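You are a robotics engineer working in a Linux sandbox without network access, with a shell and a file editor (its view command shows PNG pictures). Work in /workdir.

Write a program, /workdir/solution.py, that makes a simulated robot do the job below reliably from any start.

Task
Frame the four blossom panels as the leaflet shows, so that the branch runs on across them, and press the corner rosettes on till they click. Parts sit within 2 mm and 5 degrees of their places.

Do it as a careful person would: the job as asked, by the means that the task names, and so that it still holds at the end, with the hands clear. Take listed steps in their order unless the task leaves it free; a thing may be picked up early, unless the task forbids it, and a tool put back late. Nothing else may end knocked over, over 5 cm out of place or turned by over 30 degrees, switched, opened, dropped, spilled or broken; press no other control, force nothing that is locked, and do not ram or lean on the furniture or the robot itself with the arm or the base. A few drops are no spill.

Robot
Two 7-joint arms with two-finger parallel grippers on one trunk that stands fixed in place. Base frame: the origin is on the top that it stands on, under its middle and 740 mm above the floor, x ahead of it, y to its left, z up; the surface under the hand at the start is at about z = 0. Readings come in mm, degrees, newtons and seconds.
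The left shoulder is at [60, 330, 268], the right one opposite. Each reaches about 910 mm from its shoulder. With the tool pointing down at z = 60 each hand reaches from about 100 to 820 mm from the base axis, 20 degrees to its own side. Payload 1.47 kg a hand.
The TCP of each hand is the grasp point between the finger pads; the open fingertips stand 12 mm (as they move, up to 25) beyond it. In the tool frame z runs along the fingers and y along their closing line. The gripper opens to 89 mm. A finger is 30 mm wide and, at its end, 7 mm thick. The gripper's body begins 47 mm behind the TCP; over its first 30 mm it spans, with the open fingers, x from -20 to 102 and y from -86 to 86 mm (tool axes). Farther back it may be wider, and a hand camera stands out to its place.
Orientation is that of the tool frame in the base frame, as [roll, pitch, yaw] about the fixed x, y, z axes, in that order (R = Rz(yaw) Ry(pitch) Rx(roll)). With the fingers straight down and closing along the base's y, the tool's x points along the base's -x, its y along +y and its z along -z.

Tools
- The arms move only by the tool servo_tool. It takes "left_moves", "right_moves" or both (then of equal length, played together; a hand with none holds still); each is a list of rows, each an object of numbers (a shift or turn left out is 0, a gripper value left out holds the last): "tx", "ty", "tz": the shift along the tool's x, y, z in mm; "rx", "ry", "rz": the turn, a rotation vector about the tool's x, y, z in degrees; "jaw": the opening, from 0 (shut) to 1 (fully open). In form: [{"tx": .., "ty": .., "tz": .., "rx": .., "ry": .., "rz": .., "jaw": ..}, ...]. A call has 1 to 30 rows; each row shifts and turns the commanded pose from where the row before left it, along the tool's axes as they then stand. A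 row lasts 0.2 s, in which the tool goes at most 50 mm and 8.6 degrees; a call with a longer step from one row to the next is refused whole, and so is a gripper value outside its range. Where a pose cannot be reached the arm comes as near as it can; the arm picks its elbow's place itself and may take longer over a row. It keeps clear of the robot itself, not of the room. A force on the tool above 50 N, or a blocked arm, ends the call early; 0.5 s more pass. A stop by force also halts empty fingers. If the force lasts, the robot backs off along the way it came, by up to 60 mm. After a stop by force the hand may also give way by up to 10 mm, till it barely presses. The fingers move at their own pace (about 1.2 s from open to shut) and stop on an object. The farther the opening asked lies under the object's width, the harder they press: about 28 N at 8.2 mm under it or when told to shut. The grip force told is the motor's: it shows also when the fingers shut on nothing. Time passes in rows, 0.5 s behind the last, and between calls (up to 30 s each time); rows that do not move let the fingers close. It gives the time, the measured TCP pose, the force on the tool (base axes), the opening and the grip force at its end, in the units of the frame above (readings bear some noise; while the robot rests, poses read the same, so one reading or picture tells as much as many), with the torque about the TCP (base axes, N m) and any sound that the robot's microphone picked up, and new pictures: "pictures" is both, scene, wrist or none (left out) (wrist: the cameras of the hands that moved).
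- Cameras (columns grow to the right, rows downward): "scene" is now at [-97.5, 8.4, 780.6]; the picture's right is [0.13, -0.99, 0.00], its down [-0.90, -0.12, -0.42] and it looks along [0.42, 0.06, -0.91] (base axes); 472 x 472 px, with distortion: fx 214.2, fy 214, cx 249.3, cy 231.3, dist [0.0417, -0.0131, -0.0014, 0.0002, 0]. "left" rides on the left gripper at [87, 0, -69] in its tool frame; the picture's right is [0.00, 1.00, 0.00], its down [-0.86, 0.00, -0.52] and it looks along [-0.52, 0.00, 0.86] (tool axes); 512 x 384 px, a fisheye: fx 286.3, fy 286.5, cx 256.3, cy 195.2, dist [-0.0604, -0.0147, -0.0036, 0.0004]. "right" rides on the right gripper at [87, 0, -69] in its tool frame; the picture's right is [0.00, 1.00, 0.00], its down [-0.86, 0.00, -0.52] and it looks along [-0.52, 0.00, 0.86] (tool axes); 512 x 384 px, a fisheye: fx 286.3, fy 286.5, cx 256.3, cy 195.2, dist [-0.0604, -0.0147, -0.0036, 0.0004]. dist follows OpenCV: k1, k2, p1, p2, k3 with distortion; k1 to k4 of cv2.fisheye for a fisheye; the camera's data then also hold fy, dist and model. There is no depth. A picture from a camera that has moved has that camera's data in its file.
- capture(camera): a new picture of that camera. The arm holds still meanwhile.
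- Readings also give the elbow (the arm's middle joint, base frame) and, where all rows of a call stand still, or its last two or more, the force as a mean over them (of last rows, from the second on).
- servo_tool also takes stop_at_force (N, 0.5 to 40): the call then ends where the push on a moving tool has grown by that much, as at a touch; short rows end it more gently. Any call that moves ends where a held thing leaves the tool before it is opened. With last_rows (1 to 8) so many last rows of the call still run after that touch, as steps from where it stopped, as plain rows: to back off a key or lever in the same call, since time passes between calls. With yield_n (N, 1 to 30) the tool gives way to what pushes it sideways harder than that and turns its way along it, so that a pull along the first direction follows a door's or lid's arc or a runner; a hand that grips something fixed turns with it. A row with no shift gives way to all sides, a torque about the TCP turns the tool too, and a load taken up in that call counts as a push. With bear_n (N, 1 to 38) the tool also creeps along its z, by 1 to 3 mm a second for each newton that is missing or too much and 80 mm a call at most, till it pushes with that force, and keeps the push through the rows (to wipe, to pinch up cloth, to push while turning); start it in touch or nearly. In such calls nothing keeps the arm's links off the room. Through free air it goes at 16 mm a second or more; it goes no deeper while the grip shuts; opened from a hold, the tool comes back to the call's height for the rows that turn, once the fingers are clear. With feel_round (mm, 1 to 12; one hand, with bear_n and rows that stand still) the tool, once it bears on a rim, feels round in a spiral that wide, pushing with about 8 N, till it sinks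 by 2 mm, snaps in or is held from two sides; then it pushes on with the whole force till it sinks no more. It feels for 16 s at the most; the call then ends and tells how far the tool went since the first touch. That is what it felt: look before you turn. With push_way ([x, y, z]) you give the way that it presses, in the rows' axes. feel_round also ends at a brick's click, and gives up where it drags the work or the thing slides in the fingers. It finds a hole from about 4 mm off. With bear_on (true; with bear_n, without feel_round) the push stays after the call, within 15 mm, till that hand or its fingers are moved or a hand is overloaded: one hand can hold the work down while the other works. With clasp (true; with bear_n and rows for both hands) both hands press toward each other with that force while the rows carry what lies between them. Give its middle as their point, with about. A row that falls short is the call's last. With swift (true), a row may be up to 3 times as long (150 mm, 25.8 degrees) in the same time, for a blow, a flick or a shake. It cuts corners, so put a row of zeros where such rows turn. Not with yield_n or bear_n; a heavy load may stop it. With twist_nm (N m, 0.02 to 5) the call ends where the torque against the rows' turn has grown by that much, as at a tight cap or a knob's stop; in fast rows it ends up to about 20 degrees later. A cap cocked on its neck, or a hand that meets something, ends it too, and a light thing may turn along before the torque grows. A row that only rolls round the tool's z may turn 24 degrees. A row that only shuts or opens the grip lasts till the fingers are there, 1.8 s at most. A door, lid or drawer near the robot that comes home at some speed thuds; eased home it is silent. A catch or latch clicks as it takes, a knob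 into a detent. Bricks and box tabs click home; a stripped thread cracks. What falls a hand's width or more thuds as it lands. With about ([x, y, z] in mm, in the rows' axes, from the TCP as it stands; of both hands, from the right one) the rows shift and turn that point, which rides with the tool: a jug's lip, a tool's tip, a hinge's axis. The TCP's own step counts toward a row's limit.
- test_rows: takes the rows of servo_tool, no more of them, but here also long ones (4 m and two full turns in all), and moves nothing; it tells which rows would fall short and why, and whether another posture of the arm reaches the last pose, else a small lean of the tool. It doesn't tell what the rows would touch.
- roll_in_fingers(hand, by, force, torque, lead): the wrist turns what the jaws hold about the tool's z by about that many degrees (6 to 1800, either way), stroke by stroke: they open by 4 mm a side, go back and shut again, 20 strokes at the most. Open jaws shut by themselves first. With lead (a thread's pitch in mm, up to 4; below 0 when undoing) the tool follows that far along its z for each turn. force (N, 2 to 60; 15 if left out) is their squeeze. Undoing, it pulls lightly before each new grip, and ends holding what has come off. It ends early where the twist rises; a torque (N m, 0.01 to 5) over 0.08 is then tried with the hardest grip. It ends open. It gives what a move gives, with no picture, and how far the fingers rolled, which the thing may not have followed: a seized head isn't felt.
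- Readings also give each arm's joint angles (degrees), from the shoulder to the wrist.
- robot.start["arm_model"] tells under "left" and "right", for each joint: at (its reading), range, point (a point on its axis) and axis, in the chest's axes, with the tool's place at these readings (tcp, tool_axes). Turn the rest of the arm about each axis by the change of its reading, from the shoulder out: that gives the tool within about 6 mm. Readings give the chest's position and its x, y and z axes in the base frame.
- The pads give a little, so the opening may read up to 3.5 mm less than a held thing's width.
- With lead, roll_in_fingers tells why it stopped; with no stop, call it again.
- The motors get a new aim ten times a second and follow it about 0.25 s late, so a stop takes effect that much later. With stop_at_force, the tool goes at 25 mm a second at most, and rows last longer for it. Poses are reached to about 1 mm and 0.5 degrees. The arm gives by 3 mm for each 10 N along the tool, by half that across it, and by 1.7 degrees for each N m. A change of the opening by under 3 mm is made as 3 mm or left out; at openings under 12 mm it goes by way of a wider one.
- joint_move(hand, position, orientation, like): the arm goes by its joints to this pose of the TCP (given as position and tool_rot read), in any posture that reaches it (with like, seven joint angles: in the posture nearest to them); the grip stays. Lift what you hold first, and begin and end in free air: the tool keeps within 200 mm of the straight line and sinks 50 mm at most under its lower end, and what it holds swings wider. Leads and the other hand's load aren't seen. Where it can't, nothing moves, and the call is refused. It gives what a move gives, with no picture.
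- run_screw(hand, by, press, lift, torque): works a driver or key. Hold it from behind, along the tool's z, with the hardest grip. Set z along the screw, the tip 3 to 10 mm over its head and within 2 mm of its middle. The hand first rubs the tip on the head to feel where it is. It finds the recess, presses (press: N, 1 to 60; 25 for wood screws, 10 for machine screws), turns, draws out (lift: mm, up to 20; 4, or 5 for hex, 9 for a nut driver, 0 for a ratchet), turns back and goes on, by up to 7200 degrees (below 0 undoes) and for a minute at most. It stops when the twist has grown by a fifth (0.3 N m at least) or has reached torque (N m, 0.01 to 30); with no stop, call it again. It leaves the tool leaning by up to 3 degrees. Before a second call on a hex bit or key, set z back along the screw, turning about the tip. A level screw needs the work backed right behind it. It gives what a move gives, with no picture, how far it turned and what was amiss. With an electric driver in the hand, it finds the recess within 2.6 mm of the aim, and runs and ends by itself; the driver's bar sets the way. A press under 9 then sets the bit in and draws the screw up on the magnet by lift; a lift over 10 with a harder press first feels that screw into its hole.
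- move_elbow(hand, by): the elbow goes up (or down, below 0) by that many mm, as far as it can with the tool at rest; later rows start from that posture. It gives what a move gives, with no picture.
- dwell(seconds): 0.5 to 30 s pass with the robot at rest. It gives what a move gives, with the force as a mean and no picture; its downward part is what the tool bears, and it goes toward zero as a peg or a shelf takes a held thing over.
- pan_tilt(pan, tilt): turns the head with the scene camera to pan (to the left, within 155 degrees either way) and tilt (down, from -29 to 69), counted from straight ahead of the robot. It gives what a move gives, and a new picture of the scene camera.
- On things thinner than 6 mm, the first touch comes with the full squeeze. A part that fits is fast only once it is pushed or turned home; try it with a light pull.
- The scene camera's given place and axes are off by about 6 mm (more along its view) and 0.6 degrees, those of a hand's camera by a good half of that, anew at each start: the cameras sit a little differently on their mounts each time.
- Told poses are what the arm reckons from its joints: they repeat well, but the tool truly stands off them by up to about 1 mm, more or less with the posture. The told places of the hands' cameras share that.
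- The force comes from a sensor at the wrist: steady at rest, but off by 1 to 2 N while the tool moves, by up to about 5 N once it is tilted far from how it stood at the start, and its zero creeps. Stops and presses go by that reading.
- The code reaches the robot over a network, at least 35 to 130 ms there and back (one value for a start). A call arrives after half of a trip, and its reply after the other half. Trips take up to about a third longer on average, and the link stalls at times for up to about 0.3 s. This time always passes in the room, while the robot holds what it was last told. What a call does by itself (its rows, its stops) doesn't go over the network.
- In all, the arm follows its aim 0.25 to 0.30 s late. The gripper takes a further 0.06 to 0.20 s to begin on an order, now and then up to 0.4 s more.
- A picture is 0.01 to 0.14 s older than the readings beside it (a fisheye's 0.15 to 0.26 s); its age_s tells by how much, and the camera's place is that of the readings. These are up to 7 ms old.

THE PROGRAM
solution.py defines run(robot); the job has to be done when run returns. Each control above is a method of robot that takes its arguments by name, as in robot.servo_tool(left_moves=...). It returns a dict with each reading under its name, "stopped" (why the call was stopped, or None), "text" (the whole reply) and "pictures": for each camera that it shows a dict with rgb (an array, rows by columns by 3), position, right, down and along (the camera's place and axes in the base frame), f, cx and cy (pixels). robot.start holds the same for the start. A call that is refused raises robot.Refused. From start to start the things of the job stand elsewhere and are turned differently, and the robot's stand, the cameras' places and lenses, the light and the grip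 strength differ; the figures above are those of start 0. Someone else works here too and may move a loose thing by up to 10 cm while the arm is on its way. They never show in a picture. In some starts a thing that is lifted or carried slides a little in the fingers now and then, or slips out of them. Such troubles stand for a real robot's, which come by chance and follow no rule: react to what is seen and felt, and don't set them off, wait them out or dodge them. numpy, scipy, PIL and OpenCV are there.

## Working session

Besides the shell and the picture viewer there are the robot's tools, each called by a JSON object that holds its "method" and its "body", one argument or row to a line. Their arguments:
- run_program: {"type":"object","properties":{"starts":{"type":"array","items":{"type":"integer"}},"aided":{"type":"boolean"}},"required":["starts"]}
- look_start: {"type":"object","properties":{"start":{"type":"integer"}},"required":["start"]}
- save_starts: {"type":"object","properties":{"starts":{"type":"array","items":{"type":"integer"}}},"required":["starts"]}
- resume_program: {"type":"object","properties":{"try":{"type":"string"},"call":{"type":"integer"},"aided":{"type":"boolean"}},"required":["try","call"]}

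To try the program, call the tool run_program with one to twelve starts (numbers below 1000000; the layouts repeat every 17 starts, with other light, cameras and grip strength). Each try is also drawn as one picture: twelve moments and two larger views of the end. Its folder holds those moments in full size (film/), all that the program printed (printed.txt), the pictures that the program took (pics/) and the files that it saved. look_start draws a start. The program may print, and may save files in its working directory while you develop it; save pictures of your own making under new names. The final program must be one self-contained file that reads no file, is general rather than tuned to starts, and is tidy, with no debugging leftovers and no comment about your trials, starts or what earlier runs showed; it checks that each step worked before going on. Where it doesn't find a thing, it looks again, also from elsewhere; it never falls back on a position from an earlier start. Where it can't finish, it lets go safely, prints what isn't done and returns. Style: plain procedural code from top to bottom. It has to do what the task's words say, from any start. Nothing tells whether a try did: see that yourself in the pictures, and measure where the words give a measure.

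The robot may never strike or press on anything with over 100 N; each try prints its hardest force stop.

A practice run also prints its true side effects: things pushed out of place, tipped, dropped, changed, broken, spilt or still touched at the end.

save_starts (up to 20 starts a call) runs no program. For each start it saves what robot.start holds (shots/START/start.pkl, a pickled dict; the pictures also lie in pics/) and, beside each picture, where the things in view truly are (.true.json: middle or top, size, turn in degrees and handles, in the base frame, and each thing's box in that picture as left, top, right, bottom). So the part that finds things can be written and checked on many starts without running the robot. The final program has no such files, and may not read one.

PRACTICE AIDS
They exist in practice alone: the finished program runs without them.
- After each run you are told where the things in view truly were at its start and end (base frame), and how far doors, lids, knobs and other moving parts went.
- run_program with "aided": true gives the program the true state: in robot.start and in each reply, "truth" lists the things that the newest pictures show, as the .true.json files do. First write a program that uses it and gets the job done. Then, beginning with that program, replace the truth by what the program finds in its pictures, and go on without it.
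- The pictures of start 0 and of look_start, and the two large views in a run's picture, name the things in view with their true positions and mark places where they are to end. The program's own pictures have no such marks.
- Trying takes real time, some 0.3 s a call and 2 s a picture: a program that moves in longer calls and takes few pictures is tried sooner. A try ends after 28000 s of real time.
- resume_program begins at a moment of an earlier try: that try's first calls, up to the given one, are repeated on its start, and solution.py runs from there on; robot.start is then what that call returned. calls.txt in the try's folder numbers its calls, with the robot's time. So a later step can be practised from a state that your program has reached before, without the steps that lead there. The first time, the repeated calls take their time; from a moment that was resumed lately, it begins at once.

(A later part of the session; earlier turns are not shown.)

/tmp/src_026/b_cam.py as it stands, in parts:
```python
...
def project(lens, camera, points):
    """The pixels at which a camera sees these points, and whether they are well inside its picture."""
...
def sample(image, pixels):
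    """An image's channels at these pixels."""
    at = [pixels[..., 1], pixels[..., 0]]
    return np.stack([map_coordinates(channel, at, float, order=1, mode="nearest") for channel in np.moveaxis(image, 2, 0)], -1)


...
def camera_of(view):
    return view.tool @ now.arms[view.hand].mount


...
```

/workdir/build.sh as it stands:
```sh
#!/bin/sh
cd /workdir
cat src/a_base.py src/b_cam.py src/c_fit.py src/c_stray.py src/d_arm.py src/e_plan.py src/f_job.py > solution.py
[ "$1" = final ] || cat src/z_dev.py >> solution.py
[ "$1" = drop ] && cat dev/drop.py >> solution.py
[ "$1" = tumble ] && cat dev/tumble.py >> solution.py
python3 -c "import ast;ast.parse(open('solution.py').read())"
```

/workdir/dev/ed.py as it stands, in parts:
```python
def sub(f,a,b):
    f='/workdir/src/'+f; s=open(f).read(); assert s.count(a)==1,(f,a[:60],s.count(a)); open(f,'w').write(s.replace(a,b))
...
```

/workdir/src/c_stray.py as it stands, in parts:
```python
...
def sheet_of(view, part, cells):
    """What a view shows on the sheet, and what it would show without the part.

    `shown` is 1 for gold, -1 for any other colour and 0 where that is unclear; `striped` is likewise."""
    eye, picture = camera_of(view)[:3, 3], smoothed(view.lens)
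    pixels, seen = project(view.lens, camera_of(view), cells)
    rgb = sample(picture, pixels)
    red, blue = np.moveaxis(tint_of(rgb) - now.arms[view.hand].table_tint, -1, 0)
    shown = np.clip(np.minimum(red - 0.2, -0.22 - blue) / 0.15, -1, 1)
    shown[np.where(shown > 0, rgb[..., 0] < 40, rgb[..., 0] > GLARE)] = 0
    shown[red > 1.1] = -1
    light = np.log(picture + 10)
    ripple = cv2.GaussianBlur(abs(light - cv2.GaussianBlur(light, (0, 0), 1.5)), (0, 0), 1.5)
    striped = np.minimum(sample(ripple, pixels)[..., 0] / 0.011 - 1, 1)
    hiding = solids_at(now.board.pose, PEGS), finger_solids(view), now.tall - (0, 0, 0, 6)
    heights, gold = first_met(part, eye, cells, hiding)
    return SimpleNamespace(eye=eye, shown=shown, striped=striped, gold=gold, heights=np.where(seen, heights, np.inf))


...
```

```bash
cd /workdir && cat src/e_plan.py src/z_dev.py
```

```text
# ---------------------------------------------------------------- planning a transfer

HOVER = 55
GRIP_HEIGHT = {"panel": 6.5, "long": 11, "short": 11, "rosette": 2}
# Where along a part to grip it so that the camera sees its near end; the best place first.
SIGHTED_SHIFTS = {"panel": (-18, -4, 14, 32), "long": (50, 64, 80), "short": (8, 24, 42, 60), "rosette": (0,)}
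BLIND_SHIFTS = {"panel": (50, -34, -50), "long": (20, -20, -60, 100), "short": (-25, -55), "rosette": (-8, 8)}
PEG_PLAY = 0.6


def free_seats(part):
    """The poses on the board in which this part may still go."""
    if part.kind == "panel":
        seats = [pose(POCKET_X[list(BLOSSOMS).index(part.name)], 0, POCKET_FLOOR, 90)]
    elif part.kind == "long":
        seats = [pose(0, s * (PEG_Y + PEG_PLAY), BOARD_TOP, yaw) for s in (-1, 1) for yaw in (0, 180)]
    elif part.kind == "short":
        seats = [pose(s * (PEG_X + PEG_PLAY), 0, BOARD_TOP, yaw) for s in (-1, 1) for yaw in (90, 270)]
    else:
        seats = [pose(x, y, FRAME_TOP, yaw) for x, y in CORNERS for yaw in np.arange(22.5, 360, 45)]
    return [seat for seat in seats if all(norm(seat[:2, 3] - done.seat[:2, 3]) > 5 for done in seated(part.kind))]


def grasps(part, awkward):
    """Tool poses in a part's frame, each with a cost. Awkward ones will do only to move it aside."""
    kind = part.kind
    turns = range(0, 360, 45 if kind == "rosette" and not any(part.rest) else 180)
    shifts = SIGHTED_SHIFTS[kind] + (BLIND_SHIFTS[kind] if awkward else ())
    leans = (0, 15, -12, 30) + ((-24, -32, 42, 52) if awkward else ())
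    for turn, shift, lean, higher in product(turns, shifts, leans, (0, 3) if awkward else (0,)):
        cost = abs(lean) / (10 if awkward else 4) + abs(shift - shifts[0]) / 30 + higher
        height = GRIP_HEIGHT[kind] + higher + 15 * abs(np.sin(np.radians(lean)))
        if kind == "rosette":
            shift = np.clip(shift * (abs(lean) < 20) + lean / 2.5, -11, 11)
        tips = pose(yaw=turn) @ pose(shift, 0, height, pitch=-lean) @ FINGERS_DOWN
        yield tips @ pose(z=-finger_length(SIZE[kind][1])), cost


def strain(hand, tools):
    """How hard these tool poses are for an arm; infinite where they are plainly out of its reach."""
    wrist = tools[..., :3, 3] - 247 * tools[..., :3, 2] - [*now.arms[hand].foot, 268]
    radius = norm(wrist[..., :2], axis=-1)
    turn = wrapped(np.degrees(np.arctan2(tools[..., 1, 0], tools[..., 0, 0]) - np.arctan2(wrist[..., 1], wrist[..., 0])))
    possible = (radius > 190) & (abs(norm(wrist, axis=-1) - 488) < 252) & (abs(turn) < 165)
    lean = np.degrees(np.arccos(np.clip(-tools[..., 2, 2], -1, 1)))
    return np.where(possible, ((radius - 450) / 230) ** 4 + (turn / 150) ** 4 + (lean / 54) ** 8, np.inf)


def low_things(but):
    """The board and the parts, with room for flutes and blossoms."""
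    solids = [solids_at(now.board.pose, PRISMS["board"] + PEGS)]
    solids += [solids_at(part.pose, [(outline, low, high + 2.5) for outline, low, high in PRISMS[part.kind]])
               for part in now.parts if part is not but]
    return np.vstack(solids)


def body_height(tool, gap):
    """How high the lowest point of the gripper's body is."""
    balls = hand_balls(gap)
    body = balls_at(tool, balls[balls[:, 2] < -40])
    return (body[:, 2] - body[:, 3]).min()


def opening_for(hand, part, tool):
    """How far to open to take a part with the tool at this pose; None where there is no room."""
    things = low_things(part)
    for gap, margin in ((SIZE[part.kind][1] + 15, 3), (SIZE[part.kind][1] + 8, 1)):
        tip, balls = finger_length(gap), hand_balls(gap)
        fingers = [(x, side * (gap / 2 + radius), tip - back, radius) for x in (-11.5, -4, 4, 11.5)
                   for side in (-1, 1) for back, radius in ((3, 3.5), (11, 3.5), (25, 7))]
        low = balls_at(tool, np.vstack([fingers, balls[balls[:, 2] < -40]]))
        if ((distance_to(things, low[:, :3]) - low[:, 3]).min() > margin and body_height(tool, gap) > 15
                and clearance(hand, [tool, raised(tool, HOVER)], balls) >= 4):
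            return gap
    return None


def hover_over(target):
    return raised(target, HOVER + (3 - target[2, 3] if target[2, 2] > 0.8 else 20))


def way_up(part, tool):
    """The way on which a tool lifts a part; one that lies at an arm's foot is drawn away from it first."""
    outline = carried(part.pose, EDGES[part.kind][:, 0])[:, :2]
    away = min((point - arm.foot for point in outline for arm in now.arms.values()), key=norm)
    clear = pose(*unit(away) * max(FOOT_RADIUS + 25 - norm(away), 0), 4) @ tool
    return line(tool, clear, 8) + line(clear, raised(clear, HOVER - 4), 15)


def rehearse(hand, part, grasp, gap, target):
    """Goes through a transfer in the model and asks the robot. Returns the stage that fails, if any."""
    empty = hand_balls(gap)
    loaded = np.vstack([empty, load_balls(part.kind, inv(grasp))])
    over_part, at_part = raised(part.pose, HOVER) @ grasp, part.pose @ grasp
    over_target, at_target = hover_over(target) @ grasp, target @ grasp
    if clearance(hand, [over_target, at_target], loaded) < 4:
        return "put"
    park(OTHER[hand])
    legs, joints, start = [], joint_angles(hand), now.arms[hand].aim
    for stage, over, at, up, balls in (("take", over_part, at_part, way_up(part, at_part), empty),
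                                       ("put", over_target, at_target, line(at_target, over_target), loaded)):
        way = next(free_ways(hand, joints, start, over, balls, spare=3), None)
        dip = line(over, at) + up
        track = way and joints_along(hand, way[1], dip)
        if not track or clearance(hand, dip, empty, track) < 0:
            return stage
        legs, joints, start = legs + way[0] + [line(over, at), up], track[-1], up[-1]
        if not in_reach(hand, legs):
            return stage
    return None


def alike(tools, others):
    """For each pose, how many of the others are much the same."""
    apart = (tools[..., None, :3, :] - np.reshape(others, (-1, 4, 4))[:, :3]) * [60, 60, 60, 1]
    return (norm(apart, axis=(-2, -1)) < 22).sum(-1)


def plan_transfer(part, targets, costs, awkward):
    """The easiest way that works to bring a part to one of these poses; None if there is none.

    What has been tried before, and is needed again because it failed, counts as less easy."""
    takes, table = [], []
    for (grasp, cost), hand in product(list(grasps(part, awkward)), HANDS):
        tool, tried = part.pose @ grasp, now.arms[hand].tried
        cost += strain(hand, tool) + 0.5 * now.arms[hand].parked + alike(tool, tried)
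        gap = np.isfinite(cost) and opening_for(hand, part, tool)
        if gap and len(targets) and body_height(targets[0] @ grasp, gap) > 3:
            takes.append((hand, grasp, gap))
            cost += gap < SIZE[part.kind][1] + 10
            table.append(cost + costs + strain(hand, targets @ grasp) + alike(targets @ grasp, tried))
    table = np.array(table)
    for _ in range(150):
        if not np.isfinite(table).any():
            break
        take, index = np.unravel_index(table.argmin(), table.shape)
        hand, grasp, gap = takes[take]
        failed = rehearse(hand, part, grasp, gap, targets[index])
        if failed is None:
            return SimpleNamespace(hand=hand, grasp=grasp, gap=gap, target=targets[index], seat=None,
                                   cost=table[take, index])
        table[take, index if failed == "put" else slice(None)] = np.inf
        table[take] += 0.1
    return None


def free_spots(part):
    """Level poses on the table at which a part would lie well clear of everything else."""
    length, width = SIZE[part.kind]
    x, y = np.array(now.table_size) / 2 - (150 if any(part.rest) else 60)
    places = np.array([now.table @ pose(*at) for at in product(np.arange(-x, x, 35), np.arange(-y, y, 35))])
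    spots = (places[:, None] @ [pose(yaw=yaw) for yaw in range(0, 45 if part.kind == "rosette" else 360, 30)]).reshape(-1, 4, 4)
    things, room = low_things(part), width / 2 + (80 if any(part.rest) else 28)
    for along in np.linspace(-1, 1, length // 30 + 1) * (length - width) / 2:
        points = (spots @ [along, 0, 8, 1])[:, :3]
        on_top = (abs(carried(inv(now.table), points)[:, :2]) < (x, y)).all(1)
        spots = spots[on_top & (distance_to(things, points * [1, 1, 0] + [0, 0, 11]) > room)
                      & (distance_to(now.tall, points) > width / 2 + 75)]
    return spots


def can_seat(hand, kind, grasp, seat):
    """Whether a hand could hold a part at its seat with this grasp."""
    target = now.board.pose @ seat
    loaded = np.vstack([hand_balls(SIZE[kind][1] + 8), load_balls(kind, inv(grasp))])
    tools = [hover_over(target) @ grasp, target @ grasp]
    if not np.isfinite(strain(hand, tools[1])) or clearance(hand, tools, loaded) < 4:
        return False
    track = [upright(hand, tool) for tool in tools]
    return all(joints is not None for joints in track) and clearance(hand, tools, loaded, track, other_arm=False) >= 5


def plan_righting(part):
    """A transfer after which a tumbled part is let go turned back so far that it may tip upright.

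    Where there is no room for that even when daring, the part is only moved into the open."""
    pitch, roll = part.rest
    tumble, turn = pose(pitch=pitch, roll=roll), pose(pitch=-0.62 * pitch, roll=-np.clip(roll, -57, 57))
    height = middle_height(part, turn @ tumble) + (14 if pitch else 2)
    tipped = raised(turn, height) @ pose(z=-middle_height(part, tumble))
    spots, found = free_spots(part), part.pose
    costs = norm(spots[:, :2, 3] - found[:2, 3], axis=1) / 400
    yaws = range(0, 360, 45) if part.kind == "rosette" and pitch > 90 else [0]
    for targets, yaw in product([spots @ tipped, spots][:1 + bool(now.daring)], yaws):
        part.pose = found @ pose(yaw=yaw)
        plan = plan_transfer(part, targets, costs, True)
        if plan:
            return plan
    return None


def plan_relay(part):
    """A transfer to a free spot from which the part is easy to bring to its seat."""
    spots = free_spots(part)
    onward = np.full(len(spots), np.inf)
    for (grasp, cost), hand in product(list(grasps(part, False)), HANDS):
        seats = [seat for seat in free_seats(part) if can_seat(hand, part.kind, grasp, seat)]
        if seats:
            cost += strain(hand, now.board.pose @ np.array(seats) @ grasp).min()
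            onward = np.minimum(onward, cost + 2 * strain(hand, spots @ grasp))
    onward += norm(spots[:, :2, 3] - part.pose[:2, 3], axis=1) / 400 + 5 * alike(spots, part.pose)
    return plan_transfer(part, spots, onward, True)


def plan_for(part):
    """Straight to the seat, unless it is much easier, or only possible, by way of a spot on the table."""
    if part.astray:
        return plan_righting(part) if any(part.rest) else plan_relay(part)
    plan = plan_transfer(part, now.board.pose @ np.array(free_seats(part)), 0, False)
    if plan:
        plan.seat = inv(now.board.pose) @ plan.target
    if plan is None or plan.cost > 5:
        relay = plan_relay(part)
        if relay and (plan is None or relay.cost + 2 < plan.cost):
            return relay
    return plan


# ======================= development logging (not part of the final program)
import pickle, time, traceback, copy
_V, _LOG = [], []
def _say(*a):
    _LOG.append('%5.0f v%d ' % (now.read['clock'], len(_V) - 1) + ' '.join(str(x) for x in a))
def _r(x, n=1): return np.round(np.asarray(x, float), n).tolist()
def _wrap(name, after):
    f = globals()[name]
    def g(*a, **k):
        out = f(*a, **k); after(out, *a, **k); return out
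    globals()[name] = g
def _state():
    return dict(board=now.board and now.board.pose.copy(), parts=[copy.copy(p) for p in now.parts], tall=now.tall, mounts={h: a.mount for h, a in now.arms.items()},
                grips={h: (a.grip, a.load and [p is a.load for p in now.parts].index(True)) for h, a in now.arms.items()})
_wrap('look', lambda v, h: _V.append(dict(hand=h, lens=v.lens, tool=v.tool, gap=v.gap, state=_state(), clock=now.read['clock'], read={k: x for k, x in now.read.items() if k != 'pictures'})))
_fit = fit
def fit(item, views, spread, reach=8, axes=None):
    p = item.pose; q = _fit(item, views, spread, reach, axes)
    if len(views) == 1: _say('   fit', item.name, 'q%.2f' % q, _r(step_between(p, item.pose)))
    return q
_wrap('calibrate', lambda o, v: _say('mounts', len(v), [_r(step_between(CAMERA_MOUNT, now.arms[h].mount), 2) for h in HANDS]))
_wrap('find_parts', lambda o, v: _say('parts', [(p.name, *_r(p.pose[:3, 3], 0), round(yaw_of(p.pose))) for p in now.parts if p.seat is None]))
_wrap('plan_for', lambda p, part: _say('PLAN', part.name, _r(part.pose[:2, 3], 0), p and ('relay' if p.seat is None else 'direct', _r(p.cost), p.hand, 'gap', p.gap, 'shift', _r(norm(p.grasp[:2, 3]), 0), 'pick', _r(to_polar(p.hand, part.pose @ p.grasp)[:5], 0), 'put', _r(to_polar(p.hand, p.target @ p.grasp)[:5], 0))))
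_wrap('off_seat', lambda o, part, seat: _say('  off_seat', part.name, _r(o), _r(step_between(now.board.pose @ seat, part.pose))))
_wrap('line_up', lambda o, h, goal: _say('  line_up', _r(step_between(goal, tool_pose(h) @ now.arms[h].grip), 2)))
_wrap('lower', lambda o, h, by, force: _say('  lower', _r(by), o, now.read[h + '_position'], 'F', now.read[h + '_ft_force'], now.read.get('heard', '')))
_wrap('press', lambda o, *a: _say('  press', o))
_wrap('fit_part', lambda o, part, *a: _say('DONE', part.name))
_wrap('locate', lambda o, p, pl, v, s, l: _say('LOCATE', p.name, _r(o, 2), p.rest, _r(now.debug, 2), _r(p.pose[:3, 3]), _r(Rotation.from_matrix(p.pose[:3, :3]).as_euler('xyz', degrees=True)), len(v)))
_wrap('feel', lambda o, h, path, f: f == 15 and _say('  rock', o, now.read[h + '_position'], 'F', now.read[h + '_ft_force']))
_wrap('stray_gold', lambda o, *a: _say('GOLD', o is not None and _r(o[:2, 3])))
_wrap('plan_for', lambda p, part: part.astray and _say('STRAY PLAN', part.name, p and (_r(p.cost), p.hand, 'gap', p.gap, 'grasp', _r(p.grasp[:3, 3], 0), 'pick', _r(to_polar(p.hand, part.pose @ p.grasp), 0), 'put', _r(to_polar(p.hand, p.target @ p.grasp), 0))))
MOST_TROUBLES = 6

_wrap('servo', lambda o, h, rows, **k: (now.read['stopped'] and 'as was asked' not in now.read['stopped'] or now.read.get('heard')) and _say('  !!', h, now.read['stopped'], now.read.get('heard'), now.read[h + '_position'], len(rows)))
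_wrap('set_gap', lambda o, h, g: g == 0 and now.read[h + '_finger_gap'] > 5 and _say('  grip', h))
_wrap('travel', lambda o, h, g: o or _say('  no travel', h, _r(to_polar(h, g), 0)))
_re = straighten
def straighten(h):
    q = joint_angles(h); _re(h)
    if abs(q[2]) > 20: _say('  elbow', h, *q.round().astype(int), '->', *joint_angles(h).round().astype(int), _r(step_between(now.arms[h].aim, tool_pose(h))), now.read['stopped'] or '')
_T = Trouble.__init__
def _ti(self, *a): _T(self, *a); _say('TROUBLE', *a)
Trouble.__init__ = _ti
_run = run
class _Spy:
    def __init__(s, r): s._r = r
    def __getattr__(s, n): return getattr(s._r, n)
    def test_rows(s, **k):
        o = s._r.test_rows(**k)
        if 'fall short' in o['text']: _say('  TEST', list(k), len(list(k.values())[0]), o['text'][:420].replace('\n', ' '))
        return o
def run(robot):
    robot = _Spy(robot)
    t = time.process_time()
    try: _run(robot)
    except Exception: _say(traceback.format_exc()); print(traceback.format_exc()[-700:])
    _say('END cpu %.0f' % (time.process_time() - t), {k: len(seated(k)) for k in COUNT}); print(_LOG[-1])
    open('log.txt', 'w').write('\n'.join(_LOG) + '\n')
    pickle.dump(dict(start=robot.start, views=_V), open('views.pkl', 'wb'))
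```

```bash
cd /workdir && cat src/f_job.py
```

```text
# ---------------------------------------------------------------- handling the parts

# How far a held part may have slid, in the tool's axes at the fingertips.
IN_FINGERS = np.array([6, 0.6, 3, 0.4, 5, 0.4])
# How far a part may be from its seat once it is let go.
NEAR_SEAT = {"panel": np.array([2, 2, 2, 2, 1, 1]), "long": np.array([2, 2, 1, 0.3, 1, 1])}
NEAR_SEAT["short"] = NEAR_SEAT["long"]
# How high above its seat a part first meets the pocket's rim or the pegs' tips.
ENTRY = {"panel": 3, "long": 28, "short": 18, "rosette": 8}
# Tries beside the measured place: along the tool's x and across it. The far ones land on the rim.
SEARCH = [(0, 0), (0, 3), (0, 0), (1, 0), (-1, 0), (0, 1), (0, -1), (0, -3), (0, 0), (2.2, 0), (-2.2, 0), (0, 0)]


def underside(part, frame):
    """The corners of a part's underside, if it were at this pose."""
    length, width = SIZE[part.kind]
    return carried(frame, [(x * length / 2, y * width / 2, 0) for x in (-1, 1) for y in (-1, 1)])


def lowest_fingertip(tool, gap):
    return carried(tool, [(x, 0, finger_length(gap)) for x in (-15, 15)])[:, 2].min()


def holds(hand):
    load = now.arms[hand].load
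    return load is not None and abs(finger_gap(hand) - SIZE[load.kind][1]) < (9 if load.fallen else 4)


def see_held(hand):
    """Measures how the part sits in the fingers, looking farther afield if it has slid. Returns the view."""
    arm, view = now.arms[hand], look(hand)
    part = arm.load
    if not holds(hand):
        raise Trouble(f"the {part.kind} has slipped out of the fingers")
    tips = view.tool @ pose(z=finger_length(view.gap) - 4)
    spread = IN_FINGERS * ([0.5, 1, 0.4, 1, 0.3, 1] if part.kind == "rosette" else 1)
    best, found = 0.5, None
    part.pose = view.tool @ arm.grip
    if visible_edges(view, part)[0].sum() < 16:
        return view
    for reach in (4, 12, 30):
        part.pose = view.tool @ arm.grip
        quality = fit(part, [view], spread, reach, tips)
        if quality > best:
            best, found = quality + 0.03, part.pose
        if best > 0.93:
            break
    if found is None:
        raise Trouble(f"the {part.kind} does not sit in the fingers as it should")
    part.pose, arm.grip = found, inv(view.tool) @ found
    return view


def see_board(view, reach):
    level = pose(*now.board.pose[:2, 3], yaw=yaw_of(now.board.pose))
    put_board(level)
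    if fit(now.board, [view], BOARD_NEARBY, reach) < 0.4:
        put_board(level)
        raise Trouble("the board is not where it was")


def lies_as_planned(hand, part):
    """Measures a part on the table from close by. Tells whether it lies much as was thought."""
    planned, name, view = part.pose, part.name, look(hand)
    if fit_loose(part, [view], 10) < 0.5:
        now.arms[hand].tried.append(raised(view.tool, -HOVER))
        raise Trouble(f"the {part.kind} is not where it was")
    if part.kind == "panel":
        name_panel(part, [view])
    change = step_between(planned, part.pose)
    return part.name == name and norm(change[:2]) < 5 and abs(change[5]) < 6


def take(part, plan):
    """Picks a part up. Returns False, with nothing touched, if the plan turns out not to suit."""
    hand, arm = plan.hand, now.arms[plan.hand]
    set_gap(hand, plan.gap)
    over_part = raised(part.pose, HOVER) @ plan.grasp
    arrived = roam(hand, over_part)
    if arrived:
        move(hand, over_part)
        if not part.astray and not lies_as_planned(hand, part):
            return False
    arm.tried += [part.pose @ plan.grasp, plan.target @ plan.grasp]
    now.daring += 2
    if not arrived or rehearse(hand, part, plan.grasp, plan.gap, plan.target):
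        return False
    move(hand, raised(part.pose, HOVER - 15) @ plan.grasp)
    if lower(hand, HOVER - 15, 6) and tool_pose(hand)[2, 3] > (part.pose @ plan.grasp)[2, 3] + 3.5:
        raise Trouble(f"the fingers met something above the {part.kind}")
    set_gap(hand, 0)
    slid = step_between(part.pose @ plan.grasp, tool_pose(hand))
    arm.load, arm.grip = part, inv(plan.grasp @ from_step(slid * [1, 0, 1, 0, 1, 0]))
    part.astray = True
    if not holds(hand):
        raise Trouble(f"the fingers missed the {part.kind}")
    follow(hand, way_up(part, arm.aim))
    try:
        if not part.fallen:
            see_held(hand)
    except Trouble:
        if holds(hand):
            lower(hand, HOVER, 8)
            let_go(hand, 12)
        raise
    return True


def let_go(hand, extra):
    """Opens the fingers by a little and draws them straight up; from under a tumbled part, back first."""
    arm = now.arms[hand]
    part, arm.load = arm.load, None
    part.pose = tool_pose(hand) @ arm.grip
    set_gap(hand, SIZE[part.kind][1] + extra)
    if any(part.rest):
        move(hand, arm.aim @ pose(z=-30), 10)
    rise_to(hand, arm.aim[2, 3] + HOVER + 10)


def set_down(hand, spot):
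    """Lays the held part on the table. One that had fallen has to be looked at again."""
    arm, part = now.arms[hand], now.arms[hand].load
    if not travel(hand, hover_over(spot) @ inv(arm.grip)):
        raise Trouble(f"no way to lay the {part.kind} down")
    move(hand, raised(spot, 25) @ inv(arm.grip), 15)
    lower(hand, 27, 8)
    let_go(hand, 12)
    part.pose, part.astray = pose(*part.pose[:2, 3], yaw=yaw_of(part.pose)), part.fallen


def line_up(hand, goal):
    """Brings the held part to a pose as exactly as the joints allow."""
    arm = now.arms[hand]
    tool = goal @ inv(arm.grip)
    move(hand, tool, 10)
    for _ in range(4):
        miss = underside(arm.load, tool_pose(hand) @ arm.grip) - underside(arm.load, goal)
        if abs(miss[:, :2]).max() < 0.55:
            break
        move(hand, arm.aim @ from_step(0.6 * step_between(tool_pose(hand), tool)))


def off_seat(part, seat):
    """How far a part's corners are from their places: the most sideways, and the most upward."""
    miss = underside(part, inv(now.board.pose @ seat) @ part.pose) - underside(part, np.eye(4))
    return abs(miss[:, :2]).max(), miss[:, 2].max()


def slide_onto_pegs(hand, seat):
    """Lowers a moulding onto its pegs till the fingers are just above the panels.

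    It is drawn outward and rocked in, one end after the other, so that the corner laps do not catch."""
    arm = now.arms[hand]
    if lower(hand, ENTRY[arm.load.kind] + 3 - 12.5, 8):
        return
    outward = 1.8 * np.sign(seat[:2, 1] @ seat[:2, 3])
    depth = lowest_fingertip(arm.aim, finger_gap(hand)) - 28
    tilt = np.degrees(depth / (SIZE[arm.load.kind][0] - 48))
    path = [arm.aim]
    for along, share, pitch in ((-2, 0, 0), (-2, 0.5, tilt), (2, 0.5, tilt), (2, 1, 0), (0, 1, 0)):
        path += line(path[-1], arm.aim @ arm.grip @ pose(along, outward, -share * depth, pitch=pitch) @ inv(arm.grip), 1.5)
    feel(hand, path[1:], 15)


def insert(hand, seat):
    """Brings the held part over its seat and lets it in, trying again where it catches.

    A pocket is so shallow that, in doubt, a panel counts as in only if it lies lower than it did on the rim."""
    arm, part = now.arms[hand], now.arms[hand].load
    if not travel(hand, hover_over(now.board.pose @ seat) @ inv(arm.grip)):
        raise Trouble(f"no way to the {part.kind}'s seat")
    for _ in range(3):
        grip = arm.grip
        see_board(see_held(hand), 12)
        if norm(step_between(grip, arm.grip)[3:]) < 2 or part.kind == "rosette":
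            break
        move(hand, hover_over(now.board.pose @ seat) @ inv(arm.grip), 12)
    above = raised(seat, ENTRY[part.kind] + 3)
    move(hand, now.board.pose @ raised(above, 2) @ inv(arm.grip), 12)
    low_enough = {"panel": 1.1, "long": 15, "short": 9, "rosette": 5.5}[part.kind]
    seated_height = (now.board.pose @ seat @ inv(arm.grip))[2, 3]
    for along, across in SEARCH:
        see_board(see_held(hand), 6)
        aside = unit(arm.aim[:3, :2].T * [1, 1, 0]).T @ (along, across)
        line_up(hand, pose(*aside) @ now.board.pose @ above)
        if part.kind in ("long", "short"):
            slide_onto_pegs(hand, seat)
        else:
            lower(hand, ENTRY[part.kind] + 3 + (2.5 if part.kind == "panel" else -1), 7)
        see_board(see_held(hand), 10)
        sideways, upward = off_seat(part, seat)
        if part.kind == "panel":
            upward = max(upward - 2.2, tool_pose(hand)[2, 3] - seated_height)
        if sideways < (2.2 if part.kind == "panel" else 5) and upward < low_enough:
            let_go(hand, 7)
            return
        if part.kind == "panel":
            low_enough = np.clip(upward - 2.2, low_enough, 3.2)
        rise_to(hand, (now.board.pose @ raised(above, 2) @ inv(arm.grip))[2, 3])
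    raise Trouble(f"the {part.kind} will not go in")


def press(point, force):
    """Presses on a point of the board with shut fingers. Returns the height reached and what was heard."""
    tips = (now.board.pose @ pose(*point))[:3, 3]
    options = []
    for hand, lean in product(HANDS, (0, 10, -10, 20, -20)):
        for yaw in (yaw_of(now.arms[hand].aim), *range(0, 360, 30)):
            tool = pose(*tips, yaw=yaw, pitch=-lean) @ FINGERS_DOWN @ pose(z=-finger_length(0))
            cost = strain(hand, tool) + abs(lean) / 3 + norm(step_between(now.arms[hand].aim, tool)) / 150
            if np.isfinite(cost) and clearance(hand, [tool], hand_balls(0)) > 4:
                options.append((cost, hand, tool))
    for _, hand, tool in sorted(options, key=lambda option: option[0]):
        park(OTHER[hand])
        set_gap(hand, 0)
        if roam(hand, raised(tool, 25)) and in_reach(hand, [[tool]]):
            break
    else:
        raise Trouble("no way to press there")
    move(hand, raised(tool, 12))
    lower(hand, 43, force)
    height, heard = tool_pose(hand)[2, 3] + point[2] - tool[2, 3], now.read.get("heard") or ""
    rise_to(hand, tool[2, 3] + 40)
    return height, heard


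def lies_in_seat(part, seat, views):
    """Tells whether these pictures show a part lying in its seat."""
    before = part.pose
    part.seat, part.pose = seat, now.board.pose @ seat
    quality = fit(part, views, NEAR_SEAT[part.kind], 8)
    sideways, upward = off_seat(part, seat)
    part.seat, part.pose = None, before
    return quality > 0.4 and (sideways < 2 and upward < 3.2 if part.kind == "panel" else sideways < 4.5 and upward < 6)


def press_on(seat):
    """Presses a rosette till it clicks; one that is home already shows by its height."""
    for force in (33, 40):
        height, heard = press((*seat[:2, 3], ROSETTE_TOP), force)
        if abs(height - ROSETTE_TOP) > 3.5:
            raise Trouble("the rosette is not on its peg")
        if "snap" in heard:
            return
    if height > ROSETTE_TOP + 1.6:
        raise Trouble("the rosette will not click")


def finish(part, seat, views):
    """Makes sure that a part which has been let go is home in this seat."""
    if part.kind == "rosette":
        press_on(seat)
    elif not lies_in_seat(part, seat, views):
        raise Trouble(f"the {part.kind} does not lie in its seat")
    part.seat, part.pose, part.astray = seat, now.board.pose @ seat, False


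def fit_part(part, hand, seat):
    """Puts the held part into its seat and makes sure of it."""
    insert(hand, seat)
    part.pose, view = now.board.pose @ seat, look(hand)
    see_board(view, 10)
    finish(part, seat, [view])


def advance(kind):
    """Brings one part of this kind to its seat or to a handier spot. A part that lies astray goes first.

    Where there is no way with the usual margin round the hand, it dares a few mm less."""
    for hand in HANDS:
        straighten(hand)
    loose = [part for part in loose_parts() if part.kind == kind and free_seats(part)]
    loose.sort(key=lambda part: min(norm(part.pose[:2, 3] - arm.aim[:2, 3]) for arm in now.arms.values()))
    for daring, part in product((0, 7), strays() or loose):
        now.daring = daring
        plan = plan_for(part)
        if plan is None:
            continue
        if take(part, plan):
            if plan.seat is None:
                set_down(plan.hand, plan.target)
            else:
                fit_part(part, plan.hand, plan.seat)
        return
    raise Trouble(f"no {kind} found that a hand can take")


def put_aside(hand):
    """Lays the held part on the handiest free spot or, with no way to one, on what is under it."""
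    arm = now.arms[hand]
    rise_to(hand, (hover_over(arm.aim @ arm.grip) @ inv(arm.grip))[2, 3] + 50)
    spots = free_spots(arm.load)
    tools = spots @ inv(arm.grip)
    order = np.argsort(strain(hand, tools) + norm(tools[:, :3] - arm.aim[:3], axis=(1, 2)) / 200)
    for spot in spots[order[:40]]:
        if travel(hand, hover_over(spot) @ inv(arm.grip)):
            set_down(hand, spot)
            return
    lower(hand, (arm.aim @ arm.grip)[2, 3] + 2, 5)
    let_go(hand, 8)


def free_hands():
    """Lays down what is held, notes where something has slipped out, and lifts the hands clear."""
    for hand, arm in now.arms.items():
        if holds(hand):
            put_aside(hand)
        elif arm.load is not None:
            let_go(hand, 12)
        rise_to(hand, 100)


# ---------------------------------------------------------------- the job

MOST_TROUBLES = 12


def survey(shift):
    """Pictures of the whole table from above, taken all round each arm's foot."""
    views = []
    for hand in sorted(HANDS, key=lambda hand: now.arms[hand].parked):
        park(OTHER[hand])
        set_gap(hand, 89)
        out = OUTWARD[hand]
        for bearing in (-70, -35, 0, 35, 70):
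            for radius in (400 + 3 * shift, 270):
                if roam(hand, from_polar(hand, [radius, out * (bearing + shift), SURVEY_HEIGHT, -out * 90, -28, 0])):
                    views.append(look(hand))
                    break
    return views


def close_views(place, shift):
    """Close pictures of a place with each camera, the wrist turned three ways."""
    views = []
    for hand in sorted(HANDS, key=lambda hand: now.arms[hand].parked):
        radius, bearing = to_polar(hand, place)[:2]
        park(OTHER[hand])
        set_gap(hand, 89)
        for turn in (-110, 0, 110):
            for nearer, height in ((0, 140), (60, 200), (120, 260)):
                if roam(hand, from_polar(hand, [np.clip(radius - nearer, 290, 620), bearing, height, turn + 2 * shift, 0, 0])):
                    views.append(look(hand))
                    break
    return views


def seek(part, place, shift, least):
    """Looks round a place for a part that lies astray. Returns how plainly it shows; 0 if not at all."""
    views = close_views(place, shift)
    put_board(pose(*now.board.pose[:2, 3], yaw=yaw_of(now.board.pose)))
    fit(now.board, views, BOARD_NEARBY, 12)
    evidence = locate(part, place, views, 55 + 3 * abs(shift), least)
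    seats = [seat for seat in free_seats(part) if norm((now.board.pose @ seat - part.pose)[:3, 3]) < 8]
    if evidence and seats and not any(part.rest):
        with suppress(Trouble):
            finish(part, seats[0], views_of(part, views, 3))
    return evidence


def find_stray(part, shift):
    """Finds a part near where it left the fingers or else farther off. Tells whether it lies flat on the table."""
    evidence = seek(part, part.pose, shift, 0.015)
    if part.astray and evidence < 0.25:
        place = stray_gold(part, survey(shift))
        if place is not None:
            evidence += seek(part, place, shift, max(evidence, 0.015))
    if not evidence:
        raise Trouble(f"the {part.kind} that fell is not to be seen")
    return not any(part.rest) and underside(part, part.pose)[:, 2].max() < 7


def set_up(robot):
    now.robot, now.read = robot, robot.start
    now.leaflet, now.board, now.parts, now.calibrated, now.daring = None, None, [], False, 0
    now.arms = {hand: set_up_arm(hand) for hand in HANDS}
    now.table, now.table_size = find_table(robot.start["pictures"]["scene"])
    now.tall = room_solids()


def take_stock(attempt):
    """Frees the hands and finds the board and the parts afresh, each time from somewhat other places."""
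    shift = (0, 12, -12)[attempt % 3]
    free_hands()
    lost = strays()
    if lost and not find_stray(lost[0], shift):
        return
    views = survey(shift)
    find_board(views)
    if not now.calibrated:
        calibrate(views + close_views(now.board.pose, shift))
        now.calibrated = True
    find_parts(views)
    if lost and sum(part.kind == lost[0].kind for part in now.parts) < COUNT[lost[0].kind]:
        now.parts += lost
        raise Trouble(f"the {lost[0].kind} that fell is not made out")


def run(robot):
    set_up(robot)
    troubles, known = 0, False
    for _ in range(60):
        missing = [kind for kind, count in COUNT.items() if len(seated(kind)) < count]
        if not missing or troubles > MOST_TROUBLES:
            break
        try:
            if not known:
                take_stock(troubles)
            advance(missing[0])
            known = not strays()
        except Trouble as trouble:
            print("Trouble:", trouble)
            troubles, known = troubles + 1, False
    with suppress(Trouble):
        free_hands()
        for hand in HANDS:
            park(hand)
    for kind, count in COUNT.items():
        if len(seated(kind)) < count:
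            print(f"Not done: {count - len(seated(kind))} of {count} {kind} parts are not in place.")
```

```bash
cd /workdir && export PYTHONPATH=dev:$PYTHONPATH && python3 - <<'E'
from ed import *
sub('c_stray.py','''    pixels, seen = project(view.lens, camera_of(view), cells)
    rgb = sample(picture, pixels)
''','''    pixels, seen = project(view.lens, camera_of(view), cells)
    seen &= ((cells > cells[0]) & (cells < cells[-1]))[:, :2].all(1)
    rgb = sample(picture, pixels)
''')
E
./build.sh; cat dev/loc.py | head -40
```

```text
# usage: loc.py GLOB : re-runs locate on saved cases and compares with the truth
from off import *
def case(f):
    D=pickle.load(open(f,'rb')); set_up(SimpleNamespace(start=D['start']))
    for h in HANDS: now.arms[h].table_tint=D['tints'][h]
    views=[mkview(v) for v in D['views']]; restore(views[-1]); p=strays()[0]
    fit(now.board,views,BOARD_NEARBY,12); known=[q for q in now.parts if q is not p]
    T={tuple(t['centre']):t for v in views for t in v.read.get('truth',[]) if short(t['name'])==p.name}
    T=[t for t in T.values() if all(norm(np.array(t['centre'][:2])-q.pose[:2,3])>7 or q.name!=p.name for q in known)]
    return p,views,min(T,key=lambda t:norm(np.array(t['centre'][:2])-p.pose[:2,3])) if T else None
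if __name__=='__main__':
  for f in sorted(f for g in sys.argv[1:] for f in glob.glob('dev/cases/%s*'%g)):
    p,views,t=case(f); p.rest=(0,0); t0=time.time(); ok=locate(p,p.pose,views,55,0.015); P=p.pose@pose(z=THICKNESS[p.kind]/2)@pose(0,0,0,0,*p.rest); c=carried(P,[0,0,{'rosette':2,'panel':1.4}.get(p.kind,0)])
    tilt=np.degrees(np.arccos(P[2,2]))
    s='%s %s %s %.0fs'%(f[10:-4],'ok' if ok else 'NO',np.round(now.debug,2),time.time()-t0)
    if t: s+=' err %s tilt %.0f true %s z0 %.0f %s'%((c-t['centre']).round(),tilt,t['tilt'],t['foot_top_z'][0],'<<<' if abs(tilt-t['tilt'])>45 else '')
    print(s,flush=True)
```

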